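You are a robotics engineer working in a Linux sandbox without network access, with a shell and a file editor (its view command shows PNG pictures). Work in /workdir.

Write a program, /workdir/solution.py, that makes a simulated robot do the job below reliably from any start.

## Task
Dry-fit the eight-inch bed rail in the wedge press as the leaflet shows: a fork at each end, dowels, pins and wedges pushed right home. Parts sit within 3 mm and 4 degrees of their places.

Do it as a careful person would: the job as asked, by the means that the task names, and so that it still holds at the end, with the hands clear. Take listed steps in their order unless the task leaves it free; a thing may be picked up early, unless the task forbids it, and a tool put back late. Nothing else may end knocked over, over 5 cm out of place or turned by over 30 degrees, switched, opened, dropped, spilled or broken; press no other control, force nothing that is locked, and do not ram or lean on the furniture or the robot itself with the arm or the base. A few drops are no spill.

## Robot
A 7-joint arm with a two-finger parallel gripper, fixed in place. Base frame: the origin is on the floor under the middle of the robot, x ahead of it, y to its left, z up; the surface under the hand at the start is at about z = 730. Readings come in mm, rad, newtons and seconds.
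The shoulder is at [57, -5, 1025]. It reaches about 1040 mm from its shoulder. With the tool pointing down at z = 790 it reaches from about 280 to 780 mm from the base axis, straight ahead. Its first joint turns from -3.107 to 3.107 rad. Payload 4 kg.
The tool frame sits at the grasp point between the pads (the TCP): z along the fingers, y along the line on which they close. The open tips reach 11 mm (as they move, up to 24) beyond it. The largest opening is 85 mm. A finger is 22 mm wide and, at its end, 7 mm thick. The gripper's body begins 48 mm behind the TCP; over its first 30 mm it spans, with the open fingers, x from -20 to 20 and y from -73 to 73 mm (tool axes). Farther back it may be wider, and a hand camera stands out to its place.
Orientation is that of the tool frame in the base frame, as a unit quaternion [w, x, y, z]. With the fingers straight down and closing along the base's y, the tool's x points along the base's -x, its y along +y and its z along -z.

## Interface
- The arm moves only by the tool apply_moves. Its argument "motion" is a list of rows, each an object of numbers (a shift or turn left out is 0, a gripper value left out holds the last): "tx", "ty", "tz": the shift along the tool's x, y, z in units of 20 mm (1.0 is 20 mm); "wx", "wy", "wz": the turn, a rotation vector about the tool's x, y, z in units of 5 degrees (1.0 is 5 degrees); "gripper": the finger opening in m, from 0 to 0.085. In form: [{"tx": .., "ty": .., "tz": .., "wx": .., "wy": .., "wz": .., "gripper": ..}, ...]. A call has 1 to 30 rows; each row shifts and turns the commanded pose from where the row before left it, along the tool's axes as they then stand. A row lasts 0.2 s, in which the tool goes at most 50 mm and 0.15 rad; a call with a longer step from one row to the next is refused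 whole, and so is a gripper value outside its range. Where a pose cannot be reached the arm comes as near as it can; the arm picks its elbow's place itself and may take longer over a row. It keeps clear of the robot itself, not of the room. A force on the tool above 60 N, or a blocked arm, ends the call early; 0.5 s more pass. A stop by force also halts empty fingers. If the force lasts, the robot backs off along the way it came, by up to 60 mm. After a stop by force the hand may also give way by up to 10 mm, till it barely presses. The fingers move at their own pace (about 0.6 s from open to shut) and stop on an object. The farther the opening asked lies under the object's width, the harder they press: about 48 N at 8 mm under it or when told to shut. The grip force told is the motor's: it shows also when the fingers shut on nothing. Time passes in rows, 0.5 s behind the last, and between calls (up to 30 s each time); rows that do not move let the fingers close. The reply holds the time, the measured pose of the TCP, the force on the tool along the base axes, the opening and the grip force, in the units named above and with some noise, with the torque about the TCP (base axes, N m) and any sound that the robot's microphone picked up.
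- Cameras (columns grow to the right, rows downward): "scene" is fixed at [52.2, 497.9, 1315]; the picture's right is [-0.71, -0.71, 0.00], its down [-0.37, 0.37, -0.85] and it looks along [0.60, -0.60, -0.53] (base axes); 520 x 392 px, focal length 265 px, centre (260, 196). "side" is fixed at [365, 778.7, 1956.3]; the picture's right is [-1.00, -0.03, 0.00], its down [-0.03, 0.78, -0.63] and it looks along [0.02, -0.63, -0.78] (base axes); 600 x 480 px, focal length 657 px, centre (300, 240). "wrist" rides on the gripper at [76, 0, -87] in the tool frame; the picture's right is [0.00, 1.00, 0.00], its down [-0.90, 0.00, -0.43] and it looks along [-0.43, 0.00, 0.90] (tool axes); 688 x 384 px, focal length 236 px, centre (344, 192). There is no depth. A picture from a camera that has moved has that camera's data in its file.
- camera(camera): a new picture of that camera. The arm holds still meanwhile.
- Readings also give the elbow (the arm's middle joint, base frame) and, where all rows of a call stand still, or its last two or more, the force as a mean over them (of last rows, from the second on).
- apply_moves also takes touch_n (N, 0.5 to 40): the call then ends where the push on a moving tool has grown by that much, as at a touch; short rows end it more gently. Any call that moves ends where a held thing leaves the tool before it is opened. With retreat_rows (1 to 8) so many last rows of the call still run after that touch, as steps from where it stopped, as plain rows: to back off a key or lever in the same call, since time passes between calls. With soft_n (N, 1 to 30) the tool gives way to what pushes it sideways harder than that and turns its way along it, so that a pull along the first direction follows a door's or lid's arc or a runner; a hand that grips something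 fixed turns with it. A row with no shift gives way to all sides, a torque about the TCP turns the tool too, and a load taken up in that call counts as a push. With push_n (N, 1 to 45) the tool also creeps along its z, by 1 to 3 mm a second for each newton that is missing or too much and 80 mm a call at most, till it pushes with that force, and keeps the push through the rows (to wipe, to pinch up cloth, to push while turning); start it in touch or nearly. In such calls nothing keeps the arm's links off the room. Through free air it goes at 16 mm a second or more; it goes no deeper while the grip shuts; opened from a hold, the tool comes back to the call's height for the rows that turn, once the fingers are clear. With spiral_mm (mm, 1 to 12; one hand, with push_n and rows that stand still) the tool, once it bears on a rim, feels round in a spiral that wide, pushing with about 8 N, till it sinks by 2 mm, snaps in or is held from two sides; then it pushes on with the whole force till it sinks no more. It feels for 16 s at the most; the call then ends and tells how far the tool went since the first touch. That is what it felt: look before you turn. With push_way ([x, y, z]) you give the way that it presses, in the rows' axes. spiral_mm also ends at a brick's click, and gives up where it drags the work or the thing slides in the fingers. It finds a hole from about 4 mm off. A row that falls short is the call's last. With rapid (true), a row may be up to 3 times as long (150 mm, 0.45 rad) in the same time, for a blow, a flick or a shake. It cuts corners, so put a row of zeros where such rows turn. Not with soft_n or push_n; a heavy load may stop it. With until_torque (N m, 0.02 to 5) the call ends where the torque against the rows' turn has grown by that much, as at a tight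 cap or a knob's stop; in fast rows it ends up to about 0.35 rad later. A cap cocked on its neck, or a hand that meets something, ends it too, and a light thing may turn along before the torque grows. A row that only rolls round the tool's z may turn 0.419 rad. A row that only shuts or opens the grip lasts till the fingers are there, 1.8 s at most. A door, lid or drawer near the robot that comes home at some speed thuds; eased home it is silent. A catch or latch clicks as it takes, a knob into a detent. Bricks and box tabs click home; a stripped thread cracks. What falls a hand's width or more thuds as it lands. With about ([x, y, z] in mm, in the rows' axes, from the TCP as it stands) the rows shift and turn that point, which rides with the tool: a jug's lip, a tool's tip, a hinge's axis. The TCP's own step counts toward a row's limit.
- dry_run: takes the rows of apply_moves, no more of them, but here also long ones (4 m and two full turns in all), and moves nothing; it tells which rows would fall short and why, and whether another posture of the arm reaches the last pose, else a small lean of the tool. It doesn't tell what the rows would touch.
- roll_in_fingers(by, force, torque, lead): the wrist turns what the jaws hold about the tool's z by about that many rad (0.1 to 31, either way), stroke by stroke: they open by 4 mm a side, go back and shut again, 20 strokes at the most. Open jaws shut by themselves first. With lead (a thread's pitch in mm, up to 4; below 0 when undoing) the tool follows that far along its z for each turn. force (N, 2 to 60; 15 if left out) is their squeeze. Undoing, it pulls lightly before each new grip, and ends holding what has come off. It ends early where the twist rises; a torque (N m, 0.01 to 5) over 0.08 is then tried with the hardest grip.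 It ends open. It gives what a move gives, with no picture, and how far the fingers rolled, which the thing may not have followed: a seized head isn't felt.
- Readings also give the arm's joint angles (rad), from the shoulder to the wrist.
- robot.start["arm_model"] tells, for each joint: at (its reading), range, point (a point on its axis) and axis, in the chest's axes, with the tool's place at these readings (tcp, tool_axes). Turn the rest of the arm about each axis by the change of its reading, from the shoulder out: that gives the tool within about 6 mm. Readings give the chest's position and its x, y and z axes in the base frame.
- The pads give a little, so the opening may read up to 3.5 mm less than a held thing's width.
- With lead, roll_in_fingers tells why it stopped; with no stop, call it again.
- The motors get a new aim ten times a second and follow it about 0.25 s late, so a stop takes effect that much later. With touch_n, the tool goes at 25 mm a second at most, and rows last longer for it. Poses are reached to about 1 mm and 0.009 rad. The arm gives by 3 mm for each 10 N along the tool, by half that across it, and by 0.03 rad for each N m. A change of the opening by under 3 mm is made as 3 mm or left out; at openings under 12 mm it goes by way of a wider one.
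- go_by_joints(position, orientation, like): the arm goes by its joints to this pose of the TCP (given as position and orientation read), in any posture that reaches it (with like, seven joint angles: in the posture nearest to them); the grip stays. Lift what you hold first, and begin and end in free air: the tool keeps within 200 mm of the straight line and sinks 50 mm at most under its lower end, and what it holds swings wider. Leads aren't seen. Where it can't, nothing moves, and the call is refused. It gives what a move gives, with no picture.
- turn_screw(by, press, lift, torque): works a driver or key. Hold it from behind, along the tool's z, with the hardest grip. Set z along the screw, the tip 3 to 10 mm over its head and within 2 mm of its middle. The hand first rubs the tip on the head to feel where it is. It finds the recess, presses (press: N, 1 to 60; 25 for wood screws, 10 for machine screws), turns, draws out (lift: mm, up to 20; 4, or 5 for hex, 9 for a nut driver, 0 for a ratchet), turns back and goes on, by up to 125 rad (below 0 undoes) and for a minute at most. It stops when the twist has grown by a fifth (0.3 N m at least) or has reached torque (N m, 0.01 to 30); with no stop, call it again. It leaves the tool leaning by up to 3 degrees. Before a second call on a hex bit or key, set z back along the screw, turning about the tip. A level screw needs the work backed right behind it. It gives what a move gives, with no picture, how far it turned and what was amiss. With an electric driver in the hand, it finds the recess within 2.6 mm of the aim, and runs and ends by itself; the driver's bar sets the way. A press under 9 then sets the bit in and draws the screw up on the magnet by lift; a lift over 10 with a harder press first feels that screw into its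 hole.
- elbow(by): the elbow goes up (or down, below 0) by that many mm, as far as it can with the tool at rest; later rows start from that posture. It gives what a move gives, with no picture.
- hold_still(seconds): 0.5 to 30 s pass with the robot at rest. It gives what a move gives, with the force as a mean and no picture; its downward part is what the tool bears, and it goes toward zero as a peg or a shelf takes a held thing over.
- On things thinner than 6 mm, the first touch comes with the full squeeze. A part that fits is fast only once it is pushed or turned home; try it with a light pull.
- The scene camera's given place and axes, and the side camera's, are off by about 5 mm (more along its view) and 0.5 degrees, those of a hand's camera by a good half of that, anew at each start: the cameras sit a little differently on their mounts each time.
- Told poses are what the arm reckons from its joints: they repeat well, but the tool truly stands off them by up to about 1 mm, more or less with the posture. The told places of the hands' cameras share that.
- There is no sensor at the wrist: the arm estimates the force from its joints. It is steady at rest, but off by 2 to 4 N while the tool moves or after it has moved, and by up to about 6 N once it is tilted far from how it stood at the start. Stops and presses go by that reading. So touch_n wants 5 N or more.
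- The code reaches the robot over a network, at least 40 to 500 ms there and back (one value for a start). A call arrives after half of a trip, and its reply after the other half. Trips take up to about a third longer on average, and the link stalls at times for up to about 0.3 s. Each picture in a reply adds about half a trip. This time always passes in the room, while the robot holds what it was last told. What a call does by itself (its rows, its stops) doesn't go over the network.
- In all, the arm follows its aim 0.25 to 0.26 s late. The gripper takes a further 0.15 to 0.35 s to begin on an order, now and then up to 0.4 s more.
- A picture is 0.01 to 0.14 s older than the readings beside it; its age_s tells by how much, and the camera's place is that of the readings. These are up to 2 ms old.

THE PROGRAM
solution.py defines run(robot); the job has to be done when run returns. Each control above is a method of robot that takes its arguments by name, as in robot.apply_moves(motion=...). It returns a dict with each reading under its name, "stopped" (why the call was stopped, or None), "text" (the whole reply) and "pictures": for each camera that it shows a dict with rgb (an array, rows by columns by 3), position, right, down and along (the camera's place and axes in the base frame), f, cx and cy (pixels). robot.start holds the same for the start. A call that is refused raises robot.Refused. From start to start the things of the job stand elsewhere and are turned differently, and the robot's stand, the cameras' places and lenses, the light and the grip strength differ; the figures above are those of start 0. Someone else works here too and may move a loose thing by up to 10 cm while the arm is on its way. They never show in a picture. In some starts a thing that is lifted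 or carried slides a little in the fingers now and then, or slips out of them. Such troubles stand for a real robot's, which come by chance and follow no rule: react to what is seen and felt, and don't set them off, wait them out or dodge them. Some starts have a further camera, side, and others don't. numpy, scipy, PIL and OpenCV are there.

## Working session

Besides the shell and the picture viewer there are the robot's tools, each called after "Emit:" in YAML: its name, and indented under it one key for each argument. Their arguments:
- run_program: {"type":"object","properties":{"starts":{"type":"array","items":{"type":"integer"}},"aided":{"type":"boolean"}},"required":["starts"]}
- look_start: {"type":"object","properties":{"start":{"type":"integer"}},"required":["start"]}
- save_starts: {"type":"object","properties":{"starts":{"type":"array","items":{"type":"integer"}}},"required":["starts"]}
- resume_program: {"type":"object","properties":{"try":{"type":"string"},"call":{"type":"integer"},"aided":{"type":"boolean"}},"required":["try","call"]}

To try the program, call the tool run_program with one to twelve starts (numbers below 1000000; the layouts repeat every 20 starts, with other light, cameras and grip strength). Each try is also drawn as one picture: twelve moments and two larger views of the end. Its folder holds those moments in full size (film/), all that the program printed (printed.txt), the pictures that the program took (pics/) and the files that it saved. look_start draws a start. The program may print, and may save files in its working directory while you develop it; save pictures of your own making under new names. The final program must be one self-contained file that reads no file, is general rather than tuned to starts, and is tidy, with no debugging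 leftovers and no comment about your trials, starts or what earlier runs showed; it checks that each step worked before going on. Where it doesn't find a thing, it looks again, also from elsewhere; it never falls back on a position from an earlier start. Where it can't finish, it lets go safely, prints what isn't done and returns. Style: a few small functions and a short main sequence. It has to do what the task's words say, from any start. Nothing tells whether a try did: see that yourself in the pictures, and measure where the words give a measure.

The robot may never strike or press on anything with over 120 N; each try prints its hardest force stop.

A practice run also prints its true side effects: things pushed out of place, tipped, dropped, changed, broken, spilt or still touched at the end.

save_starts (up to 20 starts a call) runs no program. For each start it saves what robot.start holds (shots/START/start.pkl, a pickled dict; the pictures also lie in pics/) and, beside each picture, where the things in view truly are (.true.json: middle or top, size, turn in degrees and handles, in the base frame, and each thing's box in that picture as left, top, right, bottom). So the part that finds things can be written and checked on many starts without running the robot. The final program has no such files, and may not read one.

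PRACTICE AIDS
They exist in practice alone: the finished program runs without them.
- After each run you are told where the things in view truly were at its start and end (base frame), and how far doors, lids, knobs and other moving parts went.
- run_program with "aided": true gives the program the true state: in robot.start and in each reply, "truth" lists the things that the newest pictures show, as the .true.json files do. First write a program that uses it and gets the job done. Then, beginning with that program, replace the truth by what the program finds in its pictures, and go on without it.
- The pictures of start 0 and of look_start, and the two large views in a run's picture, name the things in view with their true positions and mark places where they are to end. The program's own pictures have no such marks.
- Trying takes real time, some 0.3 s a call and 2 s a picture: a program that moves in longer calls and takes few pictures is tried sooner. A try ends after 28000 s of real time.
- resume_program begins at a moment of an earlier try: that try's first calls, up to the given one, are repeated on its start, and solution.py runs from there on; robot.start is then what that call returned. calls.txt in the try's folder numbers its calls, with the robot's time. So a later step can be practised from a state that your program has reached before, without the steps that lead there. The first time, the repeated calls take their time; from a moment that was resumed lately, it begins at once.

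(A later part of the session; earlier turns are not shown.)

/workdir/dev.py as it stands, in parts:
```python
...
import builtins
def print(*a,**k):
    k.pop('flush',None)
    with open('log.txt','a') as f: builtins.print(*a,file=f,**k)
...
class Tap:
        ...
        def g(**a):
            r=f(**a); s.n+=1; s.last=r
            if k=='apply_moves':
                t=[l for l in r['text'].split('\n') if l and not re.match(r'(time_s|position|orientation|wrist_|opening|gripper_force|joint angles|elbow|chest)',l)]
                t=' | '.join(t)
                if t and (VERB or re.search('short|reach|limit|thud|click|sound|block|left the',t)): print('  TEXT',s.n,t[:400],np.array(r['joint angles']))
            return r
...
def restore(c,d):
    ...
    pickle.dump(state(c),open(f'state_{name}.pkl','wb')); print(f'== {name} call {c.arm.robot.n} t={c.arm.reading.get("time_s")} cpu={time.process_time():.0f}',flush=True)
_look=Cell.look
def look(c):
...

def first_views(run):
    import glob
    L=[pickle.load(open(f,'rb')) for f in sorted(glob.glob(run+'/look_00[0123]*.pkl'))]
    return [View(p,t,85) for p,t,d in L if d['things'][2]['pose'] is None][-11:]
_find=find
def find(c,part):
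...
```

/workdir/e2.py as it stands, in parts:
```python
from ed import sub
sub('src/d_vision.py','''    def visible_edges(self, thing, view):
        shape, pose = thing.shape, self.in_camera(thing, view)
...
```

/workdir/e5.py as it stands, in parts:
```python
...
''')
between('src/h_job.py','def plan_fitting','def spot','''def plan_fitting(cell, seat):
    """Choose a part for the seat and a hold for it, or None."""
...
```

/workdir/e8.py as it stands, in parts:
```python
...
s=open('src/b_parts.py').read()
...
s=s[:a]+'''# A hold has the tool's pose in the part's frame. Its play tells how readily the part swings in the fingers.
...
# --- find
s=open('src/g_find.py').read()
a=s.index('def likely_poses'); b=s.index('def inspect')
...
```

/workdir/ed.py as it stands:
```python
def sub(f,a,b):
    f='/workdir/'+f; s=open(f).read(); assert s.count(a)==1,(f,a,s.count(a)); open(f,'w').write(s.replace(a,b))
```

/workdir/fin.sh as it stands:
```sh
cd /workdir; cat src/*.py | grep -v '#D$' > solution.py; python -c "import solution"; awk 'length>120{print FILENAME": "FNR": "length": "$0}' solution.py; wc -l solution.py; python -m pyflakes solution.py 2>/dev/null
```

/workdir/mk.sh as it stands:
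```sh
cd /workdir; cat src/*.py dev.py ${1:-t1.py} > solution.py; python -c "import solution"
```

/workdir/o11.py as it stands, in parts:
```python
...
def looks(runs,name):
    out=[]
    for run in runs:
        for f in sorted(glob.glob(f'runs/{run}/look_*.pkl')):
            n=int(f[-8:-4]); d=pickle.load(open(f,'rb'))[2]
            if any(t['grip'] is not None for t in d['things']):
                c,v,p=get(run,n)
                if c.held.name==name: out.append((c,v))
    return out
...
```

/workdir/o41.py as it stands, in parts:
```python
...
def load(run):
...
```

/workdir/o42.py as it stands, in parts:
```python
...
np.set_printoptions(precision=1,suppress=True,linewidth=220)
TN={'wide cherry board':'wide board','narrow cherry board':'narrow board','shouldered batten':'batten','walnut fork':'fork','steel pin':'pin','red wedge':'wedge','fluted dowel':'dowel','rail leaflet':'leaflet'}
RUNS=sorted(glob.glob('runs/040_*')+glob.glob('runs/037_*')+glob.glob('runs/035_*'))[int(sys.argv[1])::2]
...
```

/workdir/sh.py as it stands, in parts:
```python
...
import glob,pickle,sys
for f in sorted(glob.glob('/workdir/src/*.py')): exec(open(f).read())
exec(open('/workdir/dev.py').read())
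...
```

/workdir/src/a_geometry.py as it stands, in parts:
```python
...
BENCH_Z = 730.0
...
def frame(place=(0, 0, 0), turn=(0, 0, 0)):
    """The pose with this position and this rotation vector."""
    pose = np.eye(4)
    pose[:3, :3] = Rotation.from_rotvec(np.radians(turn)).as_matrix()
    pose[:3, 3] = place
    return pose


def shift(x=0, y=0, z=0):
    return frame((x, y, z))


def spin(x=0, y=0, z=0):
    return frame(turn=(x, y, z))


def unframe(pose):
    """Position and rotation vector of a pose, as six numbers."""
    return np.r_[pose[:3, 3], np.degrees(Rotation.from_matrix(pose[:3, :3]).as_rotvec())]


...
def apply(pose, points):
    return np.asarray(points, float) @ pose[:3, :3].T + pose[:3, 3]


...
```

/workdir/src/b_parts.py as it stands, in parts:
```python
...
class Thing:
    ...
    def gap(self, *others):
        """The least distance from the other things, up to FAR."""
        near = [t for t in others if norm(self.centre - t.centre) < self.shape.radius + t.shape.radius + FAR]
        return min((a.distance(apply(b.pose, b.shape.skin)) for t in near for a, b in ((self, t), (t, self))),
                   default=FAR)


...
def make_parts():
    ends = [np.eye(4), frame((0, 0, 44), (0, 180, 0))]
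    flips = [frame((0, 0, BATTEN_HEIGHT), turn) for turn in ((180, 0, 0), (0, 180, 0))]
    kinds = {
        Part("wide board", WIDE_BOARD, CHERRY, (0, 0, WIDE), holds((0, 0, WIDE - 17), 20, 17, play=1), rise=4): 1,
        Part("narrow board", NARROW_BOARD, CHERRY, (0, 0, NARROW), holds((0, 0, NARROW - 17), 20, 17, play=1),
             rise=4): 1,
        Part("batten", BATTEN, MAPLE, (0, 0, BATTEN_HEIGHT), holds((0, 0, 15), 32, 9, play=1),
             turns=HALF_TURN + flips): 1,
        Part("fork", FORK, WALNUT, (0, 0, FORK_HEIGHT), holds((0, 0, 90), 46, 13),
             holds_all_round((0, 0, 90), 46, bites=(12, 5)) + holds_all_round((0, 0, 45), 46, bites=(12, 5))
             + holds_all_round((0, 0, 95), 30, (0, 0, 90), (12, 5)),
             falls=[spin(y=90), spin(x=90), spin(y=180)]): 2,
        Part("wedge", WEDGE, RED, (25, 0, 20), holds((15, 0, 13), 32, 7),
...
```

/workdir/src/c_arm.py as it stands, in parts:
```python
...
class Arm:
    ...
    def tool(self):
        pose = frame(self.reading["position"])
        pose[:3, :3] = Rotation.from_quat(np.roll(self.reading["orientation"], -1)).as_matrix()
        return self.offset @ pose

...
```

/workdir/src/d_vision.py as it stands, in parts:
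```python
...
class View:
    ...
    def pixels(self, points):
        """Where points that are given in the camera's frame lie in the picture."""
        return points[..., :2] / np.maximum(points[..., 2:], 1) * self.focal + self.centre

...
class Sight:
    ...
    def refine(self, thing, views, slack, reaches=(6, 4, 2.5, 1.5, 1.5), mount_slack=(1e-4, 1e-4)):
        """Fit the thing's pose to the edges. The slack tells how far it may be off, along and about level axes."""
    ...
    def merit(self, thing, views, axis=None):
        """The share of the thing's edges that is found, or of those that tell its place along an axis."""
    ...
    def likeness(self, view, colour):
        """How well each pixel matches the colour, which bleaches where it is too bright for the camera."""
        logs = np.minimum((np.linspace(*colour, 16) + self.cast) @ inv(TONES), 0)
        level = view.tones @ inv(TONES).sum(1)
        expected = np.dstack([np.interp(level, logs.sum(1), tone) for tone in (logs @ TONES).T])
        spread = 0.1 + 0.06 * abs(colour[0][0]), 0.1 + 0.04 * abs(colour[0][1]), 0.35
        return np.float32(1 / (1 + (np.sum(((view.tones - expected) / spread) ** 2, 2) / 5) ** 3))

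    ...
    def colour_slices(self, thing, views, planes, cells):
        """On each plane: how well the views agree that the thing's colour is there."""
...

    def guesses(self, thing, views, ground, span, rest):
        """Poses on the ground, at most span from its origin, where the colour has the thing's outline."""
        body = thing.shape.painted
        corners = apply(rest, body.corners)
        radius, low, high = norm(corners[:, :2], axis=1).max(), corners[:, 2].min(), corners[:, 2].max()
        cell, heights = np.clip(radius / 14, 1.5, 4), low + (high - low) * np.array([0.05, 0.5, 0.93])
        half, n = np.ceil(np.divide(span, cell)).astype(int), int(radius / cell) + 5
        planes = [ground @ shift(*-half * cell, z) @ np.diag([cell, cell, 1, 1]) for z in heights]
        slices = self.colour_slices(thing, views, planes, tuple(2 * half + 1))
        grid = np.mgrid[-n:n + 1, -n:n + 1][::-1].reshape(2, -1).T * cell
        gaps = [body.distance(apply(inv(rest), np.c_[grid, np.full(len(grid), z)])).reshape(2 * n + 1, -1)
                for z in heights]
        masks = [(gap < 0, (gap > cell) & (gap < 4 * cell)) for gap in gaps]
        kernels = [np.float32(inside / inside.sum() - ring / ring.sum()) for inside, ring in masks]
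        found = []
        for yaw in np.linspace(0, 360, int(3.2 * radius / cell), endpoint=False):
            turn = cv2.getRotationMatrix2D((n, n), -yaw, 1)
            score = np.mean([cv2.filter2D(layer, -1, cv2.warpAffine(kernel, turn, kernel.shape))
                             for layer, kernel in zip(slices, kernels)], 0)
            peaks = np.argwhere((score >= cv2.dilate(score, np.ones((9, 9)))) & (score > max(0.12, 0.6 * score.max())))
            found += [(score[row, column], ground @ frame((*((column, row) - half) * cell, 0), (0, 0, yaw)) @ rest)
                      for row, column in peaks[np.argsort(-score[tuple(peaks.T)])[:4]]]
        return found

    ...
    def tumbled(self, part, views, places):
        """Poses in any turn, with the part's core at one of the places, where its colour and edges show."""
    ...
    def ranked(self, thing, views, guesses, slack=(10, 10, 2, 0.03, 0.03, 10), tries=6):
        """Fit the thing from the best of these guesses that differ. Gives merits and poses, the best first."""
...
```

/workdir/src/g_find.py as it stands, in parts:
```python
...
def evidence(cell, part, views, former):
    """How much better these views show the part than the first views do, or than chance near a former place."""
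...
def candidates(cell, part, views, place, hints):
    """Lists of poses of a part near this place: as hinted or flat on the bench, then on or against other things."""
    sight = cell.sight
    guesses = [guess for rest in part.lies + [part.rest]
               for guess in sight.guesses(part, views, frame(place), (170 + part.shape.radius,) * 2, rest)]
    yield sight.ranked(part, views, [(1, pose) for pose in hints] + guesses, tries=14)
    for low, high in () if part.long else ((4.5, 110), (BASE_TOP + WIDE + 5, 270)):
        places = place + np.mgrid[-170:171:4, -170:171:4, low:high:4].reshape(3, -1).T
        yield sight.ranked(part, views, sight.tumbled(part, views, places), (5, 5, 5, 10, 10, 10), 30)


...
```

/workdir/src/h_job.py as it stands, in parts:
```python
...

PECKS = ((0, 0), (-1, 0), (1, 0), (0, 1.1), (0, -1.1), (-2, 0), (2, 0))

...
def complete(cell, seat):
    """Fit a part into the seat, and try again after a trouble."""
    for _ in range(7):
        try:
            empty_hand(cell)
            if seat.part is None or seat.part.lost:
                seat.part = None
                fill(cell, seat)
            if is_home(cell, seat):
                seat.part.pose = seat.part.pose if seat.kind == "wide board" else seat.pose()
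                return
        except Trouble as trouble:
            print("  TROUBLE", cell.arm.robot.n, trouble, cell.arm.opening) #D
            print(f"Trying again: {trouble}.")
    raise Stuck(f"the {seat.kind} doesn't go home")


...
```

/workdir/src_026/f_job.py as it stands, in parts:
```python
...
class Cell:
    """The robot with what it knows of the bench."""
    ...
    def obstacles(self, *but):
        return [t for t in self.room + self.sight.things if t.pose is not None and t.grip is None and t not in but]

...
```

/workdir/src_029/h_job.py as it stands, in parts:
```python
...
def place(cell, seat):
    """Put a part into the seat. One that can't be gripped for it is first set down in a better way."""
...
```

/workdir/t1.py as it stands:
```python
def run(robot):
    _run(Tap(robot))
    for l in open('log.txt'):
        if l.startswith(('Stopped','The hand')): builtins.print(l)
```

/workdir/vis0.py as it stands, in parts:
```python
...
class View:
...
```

```bash
cd /workdir && sed -n '/DROP 467/,/stuck5/p' runs/041_start112/log.txt | grep -vE "ELBOW|->|TRUE" | sed 's/  */ /g; s/array//g' | cut -c1-200 | head -90
```

```text
 DROP 467 dowel [-189.18 28.25 353.14]
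 TROUBLE 467 dropped 0.0
Trying again: dropped.
 flat [(0.34, ([-187., 28., 319.])), (0.06, ([-369., 125., 26.])), (0.0, ([-264., 18., 4.]))]
 find 503 dowel 0.32 0.22 [-187.06 28.5 320.53] [-0. 0. 1.]
 flat [(0.14, ([-133., 28., 31.])), (0.12, ([36., 31., 24.])), (0.11, ([-134., 28., 28.]))]
 flat [(0.0, ([-238., -168., 230.])), (0.0, ([-258., -121., 248.])), (0.0, ([-246., -155., 241.]))]
 flat [(0.23, ([-190., 32., 316.])), (0.05, ([-114., 237., 5.])), (0.03, ([-369., 125., 26.]))]
 find 543 dowel 0.27 0.2 [-191.02 33.17 315.29] [-0. -0. 1.]
 flat [(0.18, ([39., 30., 26.])), (0.16, ([-130., 28., 33.])), (0.13, ([-23., -48., 27.]))]
 find 566 dowel 0.48 0 [49.18 29.63 14.25] [-0.91 0. -0.42]
 flat [(0.0, ([-367., -18., 262.])), (0.0, ([-369., -25., 245.])), (0.0, ([-361., -19., 259.]))]
 flat [(0.15, ([-63., 221., 8.])), (0.07, ([-369., 125., 26.])), (0.05, ([-189., 31., 315.]))]
 flat [(0.22, ([34., 29., 27.])), (0.13, ([-128., 37., 36.])), (0.13, ([-198., 218., 13.]))]
 find 604 dowel 0.43 0.16 [32.09 26.73 26.25] [-0.86 0.01 -0.52]
 flat [(0.0, ([-267., 139., 155.])), (0.0, ([-237., 64., 254.])), (0.0, ([-241., 173., 237.]))]
 flat [(0.22, ([-189., 30., 315.])), (0.1, ([-369., 125., 26.])), (0.0, ([-364., 219., 1.]))]
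 find 641 dowel 0.27 0.2 [-189.29 30.29 315.66] [-0. 0. 1.]
 flat [(0.0, ([-328., -89., 22.])), (0.0, ([-312., -91., 26.])), (0.0, ([-312., -91., 26.]))]
 flat [(0.0, ([-366., -165., 191.])), (0.0, ([-364., -165., 194.])), (0.0, ([-364., -162., 198.]))]
 flat [(0.0, ([14., 93., 4.])), (0.0, ([ -87., -148., 5.])), (0.0, ([ 176., -113., 5.]))]
 flat [(0.22, ([145., -39., 22.])), (0.22, ([-35., -51., 23.])), (0.19, ([-19., -51., 24.]))]
 find 682 dowel 0.58 0 [150.86 -37.33 17.29] [-0.99 0. 0.13]
 find 704 dowel 0.65 0 [-28.2 -50.18 18.54] [-1. 0. 0.]
 flat [(0.0, ([-31., -26., 270.])), (0.0, ([-35., -11., 269.])), (0.0, ([ -78., -104., 236.]))]
 flat [(0.21, ([145., 220., 4.])), (0.01, ([249., 219., 3.])), (0.01, ([231., 222., 4.]))]
 find 747 dowel 0.35 0.09 [143.9 219.5 8.01] [-1. 0. 0.]
 flat [(0.31, ([148., -47., 71.])), (0.07, ([158., -44., 67.])), (0.0, ([324., 132., 37.]))]
 find 767 dowel 0.51 0.3 [147.65 -47.22 65.47] [-1. 0. -0.]
 flat [(0.0, ([ 23., 95., 266.])), (0.0, ([-44., 91., 216.])), (0.0, ([ 25., 93., 260.]))]
 flat [(0.0, ([277., -68., 6.])), (0.0, ([370., 128., 5.])), (0.0, ([334., -69., 5.]))]
 flat [(0.0, ([322., -68., 36.])), (0.0, ([322., 132., 35.])), (0.0, ([322., -68., 35.]))]
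 flat [(0.23, ([139., -31., 199.])), (0.0, ([ 84., -72., 230.])), (0.0, ([ 84., -72., 230.]))]
 find 799 dowel 0.29 0.12 [135.49 -31.67 198.8 ] [-0.99 0.01 0.12]
 flat [(0.16, ([-24., 221., 7.])), (0.07, ([-189., 28., 315.])), (0.05, ([-241., 235., 4.]))]
 flat [(0.16, ([-15., -47., 23.])), (0.13, ([-150., 48., 26.])), (0.07, ([-167., 218., 12.]))]
 flat [(0.28, ([-171., -45., 189.])), (0.27, ([-204., -42., 223.])), (0.18, ([-170., -43., 188.]))]
 find 836 dowel 0.33 0.19 [-170.34 -44.5 187.88] [-0.56 0. -0.83]
 find 852 dowel 0.32 0.12 [-206.74 -43.64 222.73] [-0.98 -0. 0.2 ]
 flat [(0.0, ([-394., 219., 2.])), (0.0, ([-235., 219., 1.])), (0.0, ([-363., 219., 2.]))]
 flat [(0.11, ([-135., 41., 34.])), (0.05, ([-306., 26., 29.])), (0.05, ([-305., 25., 29.]))]
 flat [(0.0, ([-374., -111., 157.])), (0.0, ([-371., -116., 148.])), (0.0, ([-414., -48., 186.]))]
 flat [(0.38, ([ 257., -101., 26.])), (0.0, ([ 186., -115., 5.])), (0.0, ([ 181., -112., 5.]))]
 find 916 dowel 0.33 0.03 [261.24 -98.2 19.72] [-0. -0. 1.]
 flat [(0.05, ([147., -41., 24.])), (0.05, ([ -4., -51., 23.])), (0.04, ([ 12., -48., 30.]))]
 flat [(0.26, ([ 95., 2., 157.])), (0.03, ([ 85., -6., 162.])), (0.0, ([ 14., -64., 176.]))]
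 find 939 dowel 0.37 0.16 [ 95.48 2.47 158.19] [-0.37 0. 0.93]
 flat [(0.09, ([301., 221., 5.])), (0.04, ([303., 222., 4.])), (0.01, ([312., 222., 4.]))]
 flat [(0.11, ([311., 132., 48.])), (0.04, ([281., 218., 13.])), (0.03, ([284., 216., 14.]))]
 flat [(0.0, ([ 21., 102., 229.])), (0.0, ([ 25., 102., 237.])), (0.0, ([ 37., 78., 263.]))]
 flat [(0.0, ([367., 128., 7.])), (0.0, ([367., -85., 6.])), (0.0, ([350., -89., 5.]))]
 flat [(0.05, ([320., -71., 45.])), (0.0, ([322., -72., 36.])), (0.0, ([322., -68., 36.]))]
 flat [(0.0, ([239., -61., 207.])), (0.0, ([224., -60., 195.])), (0.0, ([275., 54., 151.]))]
 find truth [(([-300., 103., 5.]), 90)]
GAVE UP 981 the dowel can't be gripped
== stuck5 call 981 t=1990.8 cpu=523
```

```bash
cd /workdir && sed -n '/DROP 1402/,/== 12/p' runs/041_start112/log.txt | grep -vE "ELBOW|->|TRUE|flat" | sed 's/  */ /g; s/array//g' | cut -c1-160 | awk '/^ (grip|true held|mouth|press)/{n++; if(n>14) next} /hold/{n=0} {print}' | head -120
```

```text
 DROP 1402 pin [102.33 59.33 343.84]
 TROUBLE 1402 dropped 0.0
Trying again: dropped.
 find 1440 pin 0.66 0.46 [112.81 230.95 7.21] [ 0.08 -0. 1. ]
 find 1440 pin 0.66 0.47 [112.81 230.93 7.16] [ 0.08 -0. 1. ]
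 find 1440 pin 0.58 0.39 [110.69 232. 11.94] [0. 0. 1.]
 find 1440 pin 0.66 0.47 [112.81 230.94 7.17] [ 0.08 -0. 1. ]
 find 1440 pin 0.67 0.47 [112.81 230.93 7.15] [ 0.08 -0. 1. ]
 find truth [(([113., 229., 6.]), 151)]
 hold pin 48.6 [133.51 -4.81 0. ] 36
 sees 1449 pin 0.87 [ 0.64 0.1 -0.09 -0.01 -0.02 -0.08]
 sees 1452 pin 0.73 [ 0.95 -0.31 0.04 0.01 0.04 0.15]
 shut 21.6 50.7 [ 3.6 -1.2 -0.1]
 true held 1458 pin [-0.73 1.04 0.26] tilt 151
 grip 1458 pin 0.1 [-0. -0.11 -0.03 0. -0. -0.02] 21.6
 true held 1464 pin [ 0.68 -0.41 -0.27] tilt 138
 grip 1464 pin 0.0 [ 0.01 -0.03 0.04 -0. -0. -0.01] 21.6
 true held 1466 pin [-0.14 -0.52 -0.01] tilt 138
 grip 1466 pin 0.1 [ 0. -0.01 0.06 -0. 0. 0. ] 21.6
 mouth [-0.74 -0.4 -0.26 0.04 -0.07 -0.32]
 in pin [0. 0. 0.] [-0.3 72.28 0.41 0.18 -0.14 -0.3 ] [2.7 1. 0.4] stopped in row 9: th
 true held 1469 pin [0.31 0.34 0.22] tilt 138
 grip 1469 pin 0.1 [ 0. -0.02 0.06 -0. 0. 0.01] 21.6
 mouth [ 0.86 -0.31 0.73 -0.14 -0.11 0.18]
 in pin [ 0. 0. -1.] [ 0.07 72.44 -0.21 -0.04 -0.07 0.2 ] [ 3. 0.4 -0.5] stopped in row 10: t
 true held 1472 pin [ 0.14 -0.84 -0.28] tilt 138
 grip 1472 pin 0.1 [ 0. -0. 0.07 -0. 0. 0.02] 21.6
 mouth [-0.2 -0.5 -0.37 -0.15 -0.11 0.21]
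 in pin [0. 0. 1.] [-0.39 72.33 0.87 0.43 0.01 0.18] [ 4.4 -0.3 -0.6] stopped in row 10: t
 true held 1475 pin [-0.05 -0.26 -0.36] tilt 138
 in pin [1.1 0. 0. ] [ 0.39 72.28 -0.5 0.27 0.17 -0.09] [ 3.7 -0.8 0.1] stopped in row 10: t
 in pin [-1.1 0. 0. ] [-1.29 72.3 -0.22 0.26 0.17 -0.08] [ 3.4 0.8 -0.6] stopped in row 10: t
 in pin [ 0. 0. -2.] [-0.49 72.32 -1.86 0.59 0.3 -0.04] [ 4.2 0.5 -0.7] stopped in row 10: t
 in pin [0. 0. 2.] [-0.76 72.59 1.94 0.09 0.24 0.07] [ 2.6 0.2 -0.1] stopped in row 11: t
 TROUBLE 1486 the pin doesn't go in 21.6
Trying again: the pin doesn't go in.
 SLID 1492 pin 3.2
 in pin [0. 0. 0.] [0.2 0.01 1.24 0.01 0.08 0.25] [ 3.4 -0.1 4.7] None
 find 1535 pin 0.65 0.46 [112.64 230.43 6.43] [0.08 0. 1. ]
 find 1535 pin 0.64 0.46 [112.63 230.44 6.52] [0.08 0. 1. ]
 find 1535 pin 0.64 0.46 [112.64 230.44 6.5 ] [0.08 0. 1. ]
 find 1535 pin 0.48 0.26 [109.29 230.7 8.72] [0.08 0. 1. ]
 find truth [(([113., 229., 6.]), 151)]
 hold pin 50.6 [-46.01 4.81 0. ] 36
 sees 1541 pin 0.82 [-1.07 0.46 0.22 -0.01 0.02 -0.07]
 sees 1543 pin 0.67 [-0.37 -0.09 0.02 0.02 -0.05 0.18]
 shut 21.6 51.1 [ 4.3 -0.7 -0.3]
 true held 1549 pin [ 3.04 -0.23 1.16] tilt 151
 grip 1549 pin 0.0 [ 0. -0.01 0.03 0. -0. 0.02] 21.6
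 true held 1557 pin [2.1 0.61 1.8 ] tilt 167
 grip 1557 pin 0.1 [ 0. 0.04 0.07 -0. 0. 0.01] 21.6
 true held 1559 pin [2.64 0.36 1.56] tilt 167
 grip 1559 pin 0.1 [ 0. -0.02 0.08 -0. 0. 0. ] 21.6
 mouth [-0.58 -0.94 -0.25 -0.07 0.1 -0.15]
 in pin [0. 0. 0.] [ 0.16 70.22 -0.08 0.16 0.44 -0.18] [ 3.1 -1.1 -2.3] stopped in row 1: th
 true held 1563 pin [2.49 0.28 1.89] tilt 166
 grip 1563 pin 0.1 [ 0. -0.05 0.05 -0. -0. -0.01] 21.6
 mouth [-0.56 -0.45 -0.37 -0.16 -0.36 0.52]
 in pin [ 0. 0. -1.] [-0.11 70.14 -0.47 -0.18 -0.35 0.38] [ 4.5 -0.5 -2.8] stopped in row 9: th
 true held 1566 pin [2.08 0.09 1.97] tilt 166
 grip 1566 pin 0.0 [ 0. -0. 0.02 -0. -0. -0.01] 21.6
 mouth [-0.27 -0.12 -1.37 -0.25 -0.36 -0.1 ]
 in pin [0. 0. 1.] [ 0.35 69.95 1.12 0.33 0.02 -0.22] [ 3. -0.3 -1.8] stopped in row 1: th
 true held 1570 pin [ 2.38 -0.11 1.96] tilt 166
 in pin [1.1 0. 0. ] [ 1.39 70.34 -0.19 0.35 0.27 -0.21] [ 4.4 -1. -2.6] stopped in row 1: th
 in pin [-1.1 0. 0. ] [-1.42 70.32 -0.11 -0.2 -0.2 -0.26] [ 4.3 -1.1 -2.6] stopped in row 10: t
 in pin [ 0. 0. -2.] [-0.01 70.39 -1.96 -0.16 -0.2 0.1 ] [ 3.5 -0.8 -1.8] stopped in row 10: t
 in pin [0. 0. 2.] [ 0.04 69.98 1.94 -0.2 -0.09 0.1 ] [ 2.8 0.8 -1.7] stopped in row 11: t
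 TROUBLE 1582 the pin doesn't go in 21.6
Trying again: the pin doesn't go in.
 in pin [0. 0. 0.] [ 0.13 -0.27 1.03 0.09 -0.27 0.01] [ 4.6 -1.1 0.1] stopped in row 1: th
 find 1635 pin 0.64 0.44 [112.52 230.77 7.4 ] [ 0.08 -0. 1. ]
 find 1635 pin 0.64 0.44 [112.5 230.78 7.45] [ 0.08 -0. 1. ]
 find 1635 pin 0.45 0 [107.06 229.62 3.52] [ 0.08 -0. 1. ]
 find 1635 pin 0.64 0.44 [112.51 230.78 7.45] [ 0.08 -0. 1. ]
 find 1635 pin 0.5 0.28 [109.05 230.74 8.98] [0.08 0. 1. ]
 find truth [(([113., 229., 6.]), 151)]
 hold pin 59.8 [134.25 -4.81 0. ] 36
 sees 1645 pin 0.79 [ 0.31 0.42 -0.15 -0.01 -0.03 -0.1 ]
 sees 1648 pin 0.83 [ 1.61 -0.49 0.04 -0. -0. -0.01]
 shut 21.6 50.9 [ 4.4 -1.4 0. ]
 true held 1654 pin [0.08 0.21 2.54] tilt 151
 grip 1654 pin 0.1 [-0. -0.13 0.06 0. -0. -0.02] 21.6
 true held 1661 pin [ 0.19 -0.19 2.35] tilt 137
 grip 1661 pin 0.1 [ 0. 0.04 0.07 -0. -0. 0. ] 21.6
 true held 1663 pin [-0.18 -0.13 3.21] tilt 137
 grip 1663 pin 0.1 [-0. 0.01 0.06 -0. 0. 0.02] 21.6
 mouth [-0.41 -0.74 -0.16 -0.16 -0.01 0.34]
 in pin [0. 0. 0.] [ 0.59 72.89 -0.21 0.01 0.04 -0.11] [ 3.9 0.1 -0.2] stopped in row 9: th
 true held 1666 pin [-0.14 0.36 3.12] tilt 137
 grip 1666 pin 0.0 [-0. 0.02 0.04 0. 0. 0.01] 21.6
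 mouth [ 0.04 -1.2 0.05 -0.14 -0.01 0.01]
 in pin [ 0. 0. -1.] [ 0.09 72.6 -0.95 0.23 0.03 -0.05] [ 3. -0.5 0.7] stopped in row 9: th
 true held 1669 pin [0.25 0.04 2.41] tilt 137
 grip 1669 pin 0.0 [-0. 0.01 0.02 0. 0. 0.02] 21.6
 mouth [ 0.54 0.57 -0.51 0.09 0.09 -0.04]
 in pin [0. 0. 1.] [ 0.13 73.26 0.95 0.24 0.03 -0.03] [2.7 0.7 0. ] stopped in row 10: t
 true held 1672 pin [0.78 0.02 2.74] tilt 137
 in pin [1.1 0. 0. ] [ 0.83 72.91 -0.31 0.43 0.11 0.13] [2.8 0.6 0.2] stopped in row 9: th
 in pin [-1.1 0. 0. ] [-1.34 73.11 -0.24 0.68 0.2 -0.06] [ 3.7 0.5 -0.2] stopped in row 10: t
 in pin [ 0. 0. -2.] [-0.01 73.07 -1.84 0.43 -0.14 0.03] [ 4.3 -0.5 -1.5] stopped in row 10: t
 in pin [0. 0. 2.] [-0.36 72.66 1.98 0.3 -0.09 -0.14] [ 3.7 -0.5 -0.3] stopped in row 11: t
 TROUBLE 1683 the pin doesn't go in 21.6
Trying again: the pin doesn't go in.
 in pin [0. 0. 0.] [-0.02 -0.52 1.04 0.15 0.1 -0.04] [2.7 0.2 6.3] None
 find 1731 pin 0.65 0.48 [112.3 229.71 7.38] [0.08 0. 1. ]
 find 1731 pin 0.64 0.48 [112.3 229.72 7.41] [0.08 0. 1. ]
 find 1731 pin 0.5 0.3 [109.18 229.76 8.81] [ 0.08 -0. 1. ]
 find 1731 pin 0.64 0.47 [112.3 229.71 7.41] [ 0.08 -0. 1. ]
 find truth [(([113., 227., 6.]), 151)]
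 hold pin 60.0 [-45.92 4.81 0. ] 36
 sees 1737 pin 0.77 [-0.38 -0.71 -0.15 -0.03 0.1 -0.37]
 sees 1739 pin 0.69 [ 0.23 1.16 0.29 0.06 -0.18 0.68]
 shut 21.6 51.3 [ 4.3 -0.4 -0.3]
 true held 1745 pin [ 2.28 -0.63 2.34] tilt 151
 grip 1745 pin 0.1 [ 0. -0.02 0.04 -0. 0. -0.02] 21.6
 true held 1753 pin [1.61 0.5 2.05] tilt 167
 grip 1753 pin 0.2 [0. 0.18 0.02 0. 0. 0.01] 21.6
 true held 1755 pin [1.97 0.3 2.83] tilt 167
 grip 1755 pin 0.0 [ 0. -0.01 0.02 -0. -0. -0.01] 21.6
```

```bash
cd /workdir && ls runs/041_start112/look_04[6-9]* runs/041_start112/look_05[0-4]* | tr '\n' ' '; cat > o43.py <<'E'
import glob,pickle,sys,os,types,cv2,numpy as np
src=''.join(open(f).read() for f in sorted(glob.glob('/workdir/src/*.py')))
src='\n'.join(l for l in src.split('\n') if not l.endswith('#D'))
exec(compile(src,'src','exec'),globals())
_p=print
exec(compile(open('dev.py').read().split('_look=Cell.look')[0].replace("def print(","def print2(")+'''
def first_views(run):
    L=[pickle.load(open(f,'rb')) for f in sorted(glob.glob(run+'/look_00[0123]*.pkl'))]
    return [View(p,t,85) for p,t,d in L if d['things'][2]['pose'] is None][-11:]
''','dev','exec'),globals())
def cell_at(run,n):
    p,t,d=pickle.load(open(f'runs/{run}/look_{n:04d}.pkl','rb'))
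    r=types.SimpleNamespace(n=n,start=dict(d['reading'],pictures={'wrist':p})); c=Cell(r); restore(c,d); c.first_views=first_views('runs/'+run); return c
def views(run,a,b):
    out=[]
    for f in sorted(glob.glob(f'runs/{run}/look_*.pkl')):
        n=int(f[-8:-4])
        if a<=n<=b:
            p,t,d=pickle.load(open(f,'rb')); v=View(p,t,d['reading']['opening']); v.n=n; v.rgb=p['rgb']; v.truth=d.get('truth'); out.append(v)
    return out
def crops(c,V,place,half=60,scale=3,cols=4,out='v/t.png'):
    ims=[]
    for v in V:
        px=v.pixels(apply(inv(v.tool@c.sight.mount),place[None]))[0].astype(int)
        im=cv2.copyMakeBorder(v.rgb[...,::-1],400,400,400,400,0); px=np.clip(px+400,half,np.array(im.shape[1::-1])-half)
        im=cv2.resize(im[px[1]-half:px[1]+half,px[0]-half:px[0]+half],None,fx=scale,fy=scale,interpolation=cv2.INTER_CUBIC); cv2.putText(im,str(v.n),(5,20),0,0.7,(0,255,255),2); ims.append(im)
    while len(ims)%cols: ims.append(ims[0]*0)
    cv2.imwrite(out,np.vstack([np.hstack(ims[i:i+cols]) for i in range(0,len(ims),cols)]))
E
python - <<'E'
import os; os.chdir('/workdir')
exec(open('o43.py').read())
run='041_start112'; V=views(run,468,590); c=cell_at(run,V[0].n)
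print([v.n for v in V]); print(unframe(inv(c.press.pose)@c.block.pose),unframe(inv(c.press.pose)@c.cradle.pose))
crops(c,V[:4]+V[8:12],apply(c.press.pose,(-300,103,5)),50,3.2)
E
```

```text
runs/041_start112/look_0460.pkl runs/041_start112/look_0463.pkl runs/041_start112/look_0472.pkl runs/041_start112/look_0477.pkl runs/041_start112/look_0482.pkl runs/041_start112/look_0486.pkl runs/041_start112/look_0494.pkl runs/041_start112/look_0497.pkl runs/041_start112/look_0500.pkl runs/041_start112/look_0503.pkl runs/041_start112/look_0510.pkl runs/041_start112/look_0515.pkl runs/041_start112/look_0518.pkl runs/041_start112/look_0523.pkl runs/041_start112/look_0532.pkl runs/041_start112/look_0536.pkl runs/041_start112/look_0539.pkl runs/041_start112/look_0543.pkl [472, 477, 482, 486, 494, 497, 500, 503, 510, 515, 518, 523, 532, 536, 539, 543, 552, 557, 561, 566, 574, 577, 581, 585]
[-324.8   146.77    0.22    0.      0.     -0.03] [-304.98   17.01   -0.22   -0.      0.      0.06]
```

View /workdir/v/t.png

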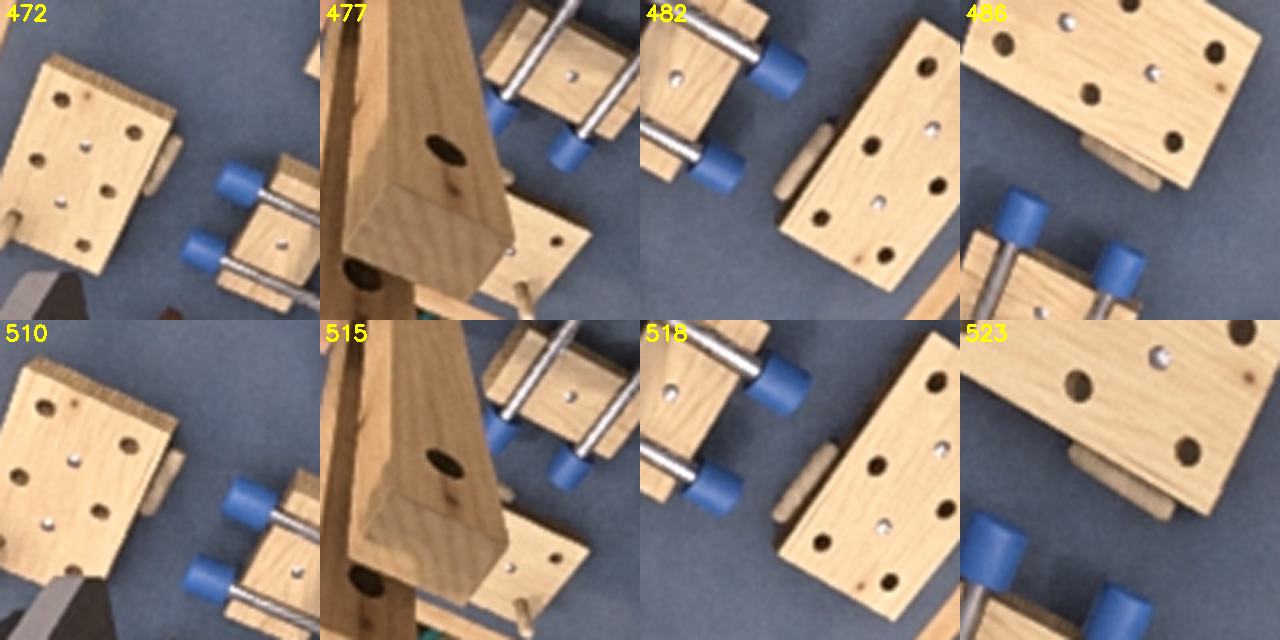

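```bash
cd /workdir && cat > o44.py <<'E'
exec(open('o43.py').read())
run='041_start112'; V=views(run,468,490); c=cell_at(run,V[0].n); s=c.sight
part=[p for p in c.parts if p.lost][0]; P=c.press.pose
true=P@shift(-300,103.5,4.65)@spin(y=90)@shift(z=-22)
part.pose=true; s.refine(part,V,(10,10,2,.03,.03,10)); print('at truth',apply(inv(P),part.centre),s.merit(part,V),s.merit(part,c.first_views),part.gap(*c.obstacles(part)),evidence(c,part,V,[]))
part.pose=None; place=apply(P,(-189,28,0))
G=[g for rest in part.lies+[part.rest] for g in s.guesses(part,V,frame(place),(192,192),rest)]
G.sort(key=lambda g:-g[0]); loc=lambda p: apply(inv(P)@p,part.shape.middle)
print(len(G),[(round(float(m),2),loc(p).round()) for m,p in G[:6]],[(i,round(float(m),2),loc(p).round()) for i,(m,p) in enumerate(G) if norm(loc(p)-(-300,103,5))<12][:4])
places = place + np.mgrid[-170:171:4, -170:171:4, 4.5:110:4].reshape(3, -1).T
G=s.tumbled(part,V,places); G.sort(key=lambda g:-g[0])
print(len(G),[(round(float(m),2),loc(p).round()) for m,p in G[:6]],[(i,round(float(m),2),loc(p).round()) for i,(m,p) in enumerate(G) if norm(loc(p)-(-300,103,5))<12][:4])
ims=[]
for v in V:
    L=s.likeness(v,part.colour); px=v.pixels(apply(inv(v.tool@s.mount),apply(P,[(-300,103,5)])))[0].astype(int); print(v.tones[px[1],px[0]]-s.cast,L[px[1],px[0]])
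E
python o44.py
```

```text
at truth [-300.4   103.84    5.3 ] 0.8810834505412252 0.19921030731237777 -0.25377121760527643 0.6818731432288474
248 [(0.64, array([-222.,  223.,    5.])), (0.64, array([-224.,  222.,    5.])), (0.63, array([-226.,  223.,    5.])), (0.63, array([-222.,  224.,    5.])), (0.61, array([-265.,   17.,    5.])), (0.61, array([-227.,  221.,    5.]))] [(200, 0.39, array([-301.,  109.,    5.]))]
9438 [(0.54, array([-132.,   36.,   25.])), (0.52, array([-186.,  226.,    5.])), (0.52, array([-135.,   39.,   41.])), (0.52, array([-127.,   31.,   21.])), (0.52, array([-155.,  -43.,   24.])), (0.52, array([-127.,   36.,   33.]))] [(248, 0.38, array([-302.,  104.,    4.])), (285, 0.37, array([-302.,  104.,    4.])), (288, 0.37, array([-299.,  107.,   12.])), (299, 0.37, array([-296.,  104.,    4.]))]
[ 0.21  0.42 -1.13] 0.9854069
[ 0.47  0.75 -1.82] 0.96178055
[ 0.19  0.39 -0.99] 0.97860014
[ 0.22  0.44 -1.32] 0.97928387
```

```bash
cd /workdir && cp -r src src_041 && python - <<'E'
from ed import sub
sub('src/d_vision.py','''    def guesses(self, thing, views, ground, span, rest):
        """Poses on the ground, at most span from its origin, where the colour has the thing's outline."""
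''','''    def guesses(self, thing, views, ground, span, rest, earlier=()):
        """Poses on the ground, at most span from its origin, where the colour has the thing's outline.

        Colour that earlier views show as well counts for less."""
''')
sub('src/d_vision.py','''        slices = self.colour_slices(thing, views, planes, tuple(2 * half + 1))
''','''        slices = self.colour_slices(thing, views, planes, tuple(2 * half + 1))
        if earlier:
            slices *= 1 - 0.6 * self.colour_slices(thing, earlier, planes, tuple(2 * half + 1))
''')
sub('src/g_find.py','''    sight = cell.sight
    guesses = [guess for rest in part.lies + [part.rest]
               for guess in sight.guesses(part, views, frame(place), (170 + part.shape.radius,) * 2, rest)]
''','''    sight, span = cell.sight, (170 + part.shape.radius,) * 2
    guesses = [guess for rest in part.lies + [part.rest]
               for guess in sight.guesses(part, views, frame(place), span, rest, cell.first_views)]
''')
sub('src/h_job.py','(-2, 0), (2, 0))','(-2, 0), (2, 0), (-3.5, 0), (3.5, 0))')
E
grep -l DROP runs/*/log.txt | tr '\n' ' '; cat > o45.py <<'E'
exec(open('o43.py').read())
import re
TN={'wide cherry board':'wide board','narrow cherry board':'narrow board','shouldered batten':'batten','walnut fork':'fork','steel pin':'pin','red wedge':'wedge','fluted dowel':'dowel'}
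cases=[]
for f in sorted(glob.glob('runs/*/log.txt')):
    run=f.split('/')[1]
    if int(run[:3])<int(sys.argv[2]): continue
    for m in re.finditer(r'DROP (\d+) (\w+) ',open(f).read()): cases.append((run,int(m[1]),m[2]))
for run,n,kind in cases[int(sys.argv[1])::2]:
    try:
        V=views(run,n,n+130); c=cell_at(run,V[0].n)
    except Exception as e: print(run,n,'skip',repr(e)[:50]); continue
    if not c.first_views: continue
    part=[p for p in c.parts if p.name==kind and p.pose is None]
    if not part: print(run,n,'no part'); continue
    part=part[0]; far=V[:4]; T=[]
    for v in V[:12]:
        t=v.truth or []; t=t['things'] if isinstance(t,dict) else t
        T+=[np.array(x['centre']) for x in t if TN.get(x['name'])==kind and all(norm(np.array(x['centre'])-p.centre)>12 for p in c.parts if p.pose is not None)]
    if not T or T[0][2]<700: continue
    place=np.mean([apply(v.tool,(0.4*330-60*0-132+60-0.4*0,0,0))[:3] for v in far],0); place[2]=BENCH_Z
    if norm((T[0]-place)[:2])>200: place[:2]=T[0][:2]+(60,-50)
    out=[]
    for earlier in ((),c.first_views):
        part.pose=None; t0=time.process_time()
        G=[g for rest in part.lies+[part.rest] for g in c.sight.guesses(part,far,frame(place),(170+part.shape.radius,)*2,rest,earlier)]
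        F=c.sight.ranked(part,far,G,tries=14); R=[]
        for m,part.pose in F: R.append((evidence(c,part,far,[part.origin]),norm(part.centre-T[0])))
        good=max([e for e,d in R if d<12],default=-1); bad=max([e for e,d in R if d>=12],default=0)
        out.append(f'{good:5.2f}/{bad:4.2f}{"*" if good<max(bad,0.18) else " "} {time.process_time()-t0:.0f}s')
    print(run,n,kind,apply(inv(c.press.pose),T[0]).round(),*out,flush=True)
E
export OMP_NUM_THREADS=1 OPENBLAS_NUM_THREADS=1; timeout 560 python o45.py 0 30 > a.txt 2>&1 & timeout 560 python o45.py 1 30 > b.txt 2>&1; wait; cat a.txt b.txt
```

```text
runs/028_start120/log.txt runs/028_start122/log.txt runs/028_start124/log.txt runs/028_start125/log.txt runs/029_start126/log.txt runs/029_start130/log.txt runs/029_start133/log.txt runs/032_start180/log.txt runs/032_start183/log.txt runs/032_start185/log.txt runs/033_start186/log.txt runs/033_start189/log.txt runs/033_start191/log.txt runs/040_start101/log.txt runs/040_start103/log.txt runs/040_start105/log.txt runs/040_start108/log.txt runs/041_start101/log.txt runs/041_start109/log.txt runs/041_start112/log.txt runs/041_start115/log.txt 032_start180 73 dowel [-281.  170.   26.] -1.00/0.14* 1s -1.00/0.16* 2s
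032_start180 230 dowel [-325.  170.   26.] -1.00/0.08* 1s -1.00/0.04* 2s
032_start180 368 dowel [-364.  170.   32.] -1.00/0.22* 2s -1.00/0.03* 2s
032_start183 73 dowel [-231.  100.   22.] -1.00/0.00* 1s  0.71/0.20  2s
032_start183 263 dowel [-84. 141.   5.]  0.76/0.08  2s  0.76/0.07  2s
032_start183 536 dowel [-396.  169.   15.] -1.00/0.00* 1s -1.00/0.00* 2s
032_start185 74 dowel [-107.    0.  173.] -1.00/0.12* 2s -1.00/0.25* 2s
032_start185 221 dowel [-324.  169.   25.] -1.00/0.00* 1s -1.00/0.00* 2s
032_start185 558 dowel [-198.   67.    5.]  0.70/0.13  1s  0.71/0.01  2s
033_start186 94 dowel [-279.  167.   26.] -1.00/0.21* 1s -1.00/0.00* 2s
033_start186 366 dowel [-285.   90.    5.]  0.62/0.09  1s  0.63/0.00  2s
033_start186 741 dowel [-331.  134.   23.] -1.00/0.16* 1s -1.00/0.00* 2s
033_start186 1388 fork [ 98.   0. 183.] -1.00/0.00* 4s -1.00/0.00* 5s
033_start186 1802 no part
033_start186 2273 wedge [-23. 108.  10.]  0.56/0.14  4s  0.56/0.25  5s
033_start189 88 dowel [-60.  -1. 156.] -1.00/0.16* 2s -1.00/0.18* 2s
033_start189 520 dowel [-60.  -1. 156.] -1.00/0.51* 2s -1.00/0.51* 2s
033_start189 860 dowel [ 124. -129.    5.] -1.00/0.61* 1s -1.00/0.61* 2s
033_start189 1186 no part
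033_start189 1664 pin [-316.  107.   23.]  0.42/0.41  4s  0.41/0.31  4s
033_start191 558 dowel [108.   3. 173.] -1.00/0.00* 1s -1.00/0.00* 2s
033_start191 983 dowel [-18.  -4. 173.] -1.00/0.00* 2s -1.00/0.09* 2s
033_start191 1466 dowel [ 16.   1. 156.] -1.00/0.00* 1s -1.00/0.12* 2s
033_start191 2653 fork [-515.  111.   15.]  0.97/0.79  5s  0.97/0.79  6s
033_start191 3573 wedge [-199.  -65.    6.]  0.00/0.73* 3s  0.00/0.73* 5s
040_start101 1500 wedge [ 39. 113.   6.]  1.01/0.20  4s  1.01/0.19  5s
040_start103 484 pin [-339.   89.   17.]  0.48/0.35  4s  0.48/0.35  4s
040_start103 881 wedge [-150.  128.   10.]  0.88/0.19  4s  0.88/0.20  5s
040_start105 935 wedge [256.  83.   6.]  0.80/0.08  3s  0.80/0.08  4s
040_start108 458 pin [-340.   76.    9.]  0.50/0.35  4s  0.51/0.35  4s
041_start101 388 dowel [-305.   89.    6.] -1.00/0.03* 2s  0.65/0.03  2s
041_start101 821 batten [ -1.  -1. 246.] -1.00/0.15* 5s -1.00/0.15* 5s
041_start109 143 dowel [-282.  124.   26.] -1.00/0.00* 2s -1.00/0.00* 2s
041_start109 585 fork [-233.   47.   15.]  0.86/0.08  4s  0.86/0.21  6s
041_start109 924 pin [  93. -235.    9.]  0.70/0.32  4s  0.70/0.32  4s
041_start112 467 dowel [-300.  103.    5.] -1.00/0.01* 1s  0.67/0.17  2s
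041_start112 1325 batten [ 10. 168.  11.]  0.75/0.53  6s  0.75/0.53  6s
041_start115 145 dowel [-281.  126.   26.] -1.00/0.00* 2s -1.00/0.00* 2s
041_start115 641 fork [-477.  118.   15.]  0.94/0.24  5s  0.94/0.24  6s
041_start115 1207 pin [-85. 184.   9.] -1.00/0.31* 4s -1.00/0.31* 4s
032_start180 152 dowel [-281.  126.   26.] -1.00/0.07* 1s -1.00/0.00* 2s
032_start180 301 dowel [ 61.   2. 173.] -1.00/0.04* 1s -1.00/0.04* 2s
032_start180 469 dowel [-369.  127.   26.] -1.00/0.06* 2s -1.00/0.00* 2s
032_start183 145 dowel [-66. 105.   5.]  0.88/0.13  2s  0.90/0.62  3s
032_start183 387 dowel [-115.   19.   39.] -1.00/0.03* 1s -1.00/0.06* 2s
032_start183 862 dowel [-624.   93.    5.]  0.83/0.07  2s  0.84/0.32  2s
032_start185 145 dowel [108.   3. 173.] -1.00/0.10* 2s -1.00/0.05* 2s
032_start185 300 dowel [  53. -131.    5.]  0.92/0.25  2s  0.92/0.47  2s
032_start185 676 dowel [ -4.   2. 173.] -1.00/0.14* 2s -1.00/0.48* 2s
033_start186 230 dowel [-281.  125.   26.] -1.00/0.07* 1s -1.00/0.00* 2s
033_start186 640 dowel [-205.   91.    5.]  0.68/0.08  1s  0.70/0.37  2s
033_start186 1212 dowel [-331.  134.   23.] -1.00/0.00* 1s -1.00/0.00* 2s
033_start186 2132 pin [189. 109.   9.]  0.70/0.32  3s  0.70/0.34  4s
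033_start186 2351 wedge [-145.  111.    6.]  0.86/0.12  4s  0.86/0.11  5s
033_start189 430 dowel [-60.  -1. 156.] -1.00/0.03* 2s -1.00/0.05* 2s
033_start189 705 dowel [ 124. -129.    5.]  0.69/0.35  2s  0.69/0.33  2s
033_start189 1000 dowel [ 124. -129.    5.]  0.81/0.14  2s  0.79/0.29  2s
033_start189 1204 fork [-393.   88.   24.]  0.30/0.24  5s  0.28/0.24  6s
033_start191 89 dowel [-287.  175.   31.] -1.00/0.00* 1s  0.31/0.22  2s
033_start191 647 dowel [-140.   90.   12.]  0.00/0.00* 1s  0.00/0.00* 2s
033_start191 1086 dowel [ 16.   1. 156.] -1.00/0.07* 2s -1.00/0.00* 2s
033_start191 2637 no part
033_start191 3553 no part
040_start101 492 pin [-225.  -40.   12.]  0.51/0.24  4s  0.51/0.25  5s
040_start101 1801 wedge [ 97. 147.   9.]  0.71/0.18  4s  0.70/0.18  5s
040_start103 714 wedge [327.  75.  10.]  0.83/0.15  3s  0.83/0.15  4s
040_start105 1241 wedge [-30. 201.   6.]  0.83/0.31  4s  0.82/0.31  5s
040_start108 739 wedge [263.  68.  10.]  0.88/0.20  3s  0.88/0.19  4s
041_start101 144 dowel [-169.  113.    5.] -1.00/0.06* 2s  0.87/0.03  2s
041_start101 713 fork [105.  -1. 183.] -1.00/0.00* 4s -1.00/0.00* 5s
041_start101 899 pin [-206.  159.    9.]  0.65/0.32  4s  0.64/0.32  4s
041_start109 336 dowel [-370.  227.    5.]  0.51/0.07  2s  0.52/0.26  2s
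041_start109 840 batten [ 17. 139.  11.]  0.77/0.45  6s  0.77/0.45  6s
041_start112 140 dowel [112.  80.   5.]  0.80/0.08  2s  0.81/0.30  2s
041_start112 1076 fork [-440.  131.   15.]  0.99/0.17  5s  0.99/0.17  6s
041_start112 1402 pin [113. 229.   6.]  0.57/0.26  4s  0.56/0.26  5s
041_start115 333 dowel [-238.   34.    5.]  0.50/0.00  1s  0.50/0.50  2s
041_start115 829 batten [  1. 237.  11.]  0.09/0.16* 6s  0.00/0.16* 6s
```

```bash
cd /workdir && sed -e 's/^for run,n,kind in cases.*/for run,n,kind in [("032_start183",145,"dowel"),("032_start185",300,"dowel"),("032_start185",676,"dowel"),("041_start115",333,"dowel"),("033_start186",640,"dowel"),("033_start189",520,"dowel"),("041_start112",140,"dowel"),("041_start115",1207,"pin"),("033_start191",647,"dowel")]:/' -e 's/norm(part.centre-T\[0\])))/norm(part.centre-T[0]),apply(inv(c.press.pose),part.centre).round(),part.pose[2,2].round()))/' -e 's/for e,d in R/for e,d,*_ in R/g' -e 's/\*out,flush=True)/*out,[(round(float(r[0]),2),r[2],float(r[3])) for r in sorted(R,key=lambda r:-r[0])[:3]],flush=True)/' o45.py > o46.py; python o46.py 0 30 | sed 's/array//g; s/  */ /g'
```

```text
032_start183 145 dowel [-66. 105. 5.] 0.88/0.13 2s 0.90/0.62 2s [(0.9, ([-66., 105., 5.]), -0.0), (0.88, ([-66., 105., 5.]), 0.0), (0.86, ([-66., 105., 5.]), 0.0)]
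032_start185 300 dowel [ 53. -131. 5.] 0.92/0.25 2s 0.92/0.47 2s [(0.92, ([ 51., -132., 5.]), -0.0), (0.91, ([ 51., -132., 5.]), -0.0), (0.87, ([ 51., -132., 5.]), -0.0)]
032_start185 676 dowel [ -4. 2. 173.] -1.00/0.14* 1s -1.00/0.48* 2s [(0.48, ([216., -0., 22.]), 1.0), (0.24, ([-213., 1., 21.]), 1.0), (0.17, ([-254., 25., 26.]), 1.0)]
041_start115 333 dowel [-238. 34. 5.] 0.50/0.00 1s 0.50/0.50 2s [(0.5, ([-238., 33., 4.]), -0.0), (0.5, ([-253., 35., 5.]), 0.0), (0.49, ([-238., 33., 4.]), 0.0)]
033_start186 640 dowel [-205. 91. 5.] 0.68/0.08 1s 0.70/0.37 2s [(0.7, ([-206., 91., 5.]), -0.0), (0.68, ([-206., 91., 5.]), 0.0), (0.37, ([-207., 91., 21.]), 1.0)]
033_start189 520 dowel [-60. -1. 156.] -1.00/0.51* 1s -1.00/0.51* 2s [(0.51, ([-143., -129., 5.]), -0.0), (0.43, ([-140., -149., 22.]), 1.0), (0.36, ([-144., -117., 4.]), -0.0)]
041_start112 140 dowel [112. 80. 5.] 0.80/0.08 1s 0.81/0.30 2s [(0.81, ([111., 81., 4.]), 0.0), (0.74, ([111., 81., 5.]), -0.0), (0.73, ([111., 81., 5.]), 0.0)]
041_start115 1207 pin [-85. 184. 9.] -1.00/0.31* 3s -1.00/0.31* 4s [(0.31, ([-49., 123., 9.]), 1.0), (0.29, ([-48., 124., 8.]), 1.0), (0.16, ([-92., 132., 10.]), 1.0)]
033_start191 647 dowel [-140. 90. 12.] 0.00/0.00* 1s 0.00/0.00* 2s [(0.0, ([-140., 92., 6.]), 0.0), (0.0, ([-140., 92., 6.]), -0.0), (0.0, ([-148., 99., 5.]), 0.0)]
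```

```bash
cd /workdir && sh fin.sh && sh mk.sh t1.py && cat > ls.sh <<'E'
# one summary a run: ls.sh NNN
for d in runs/$1_*; do echo "#### $d"; grep -E "^==|DROP|GAVE|PARK|TROUBLE|find truth|Stopped|SLID|Error" $d/log.txt | sed 's/  */ /g; s/array//g; s/; the commanded pose is now the measured one//; s/the arm was stopped on its way: stopped in//' | awk '/^==/{k=$2; next}{print "["k"]" $0}' | cut -c1-170; done
E
```

```text
1491 solution.py
```

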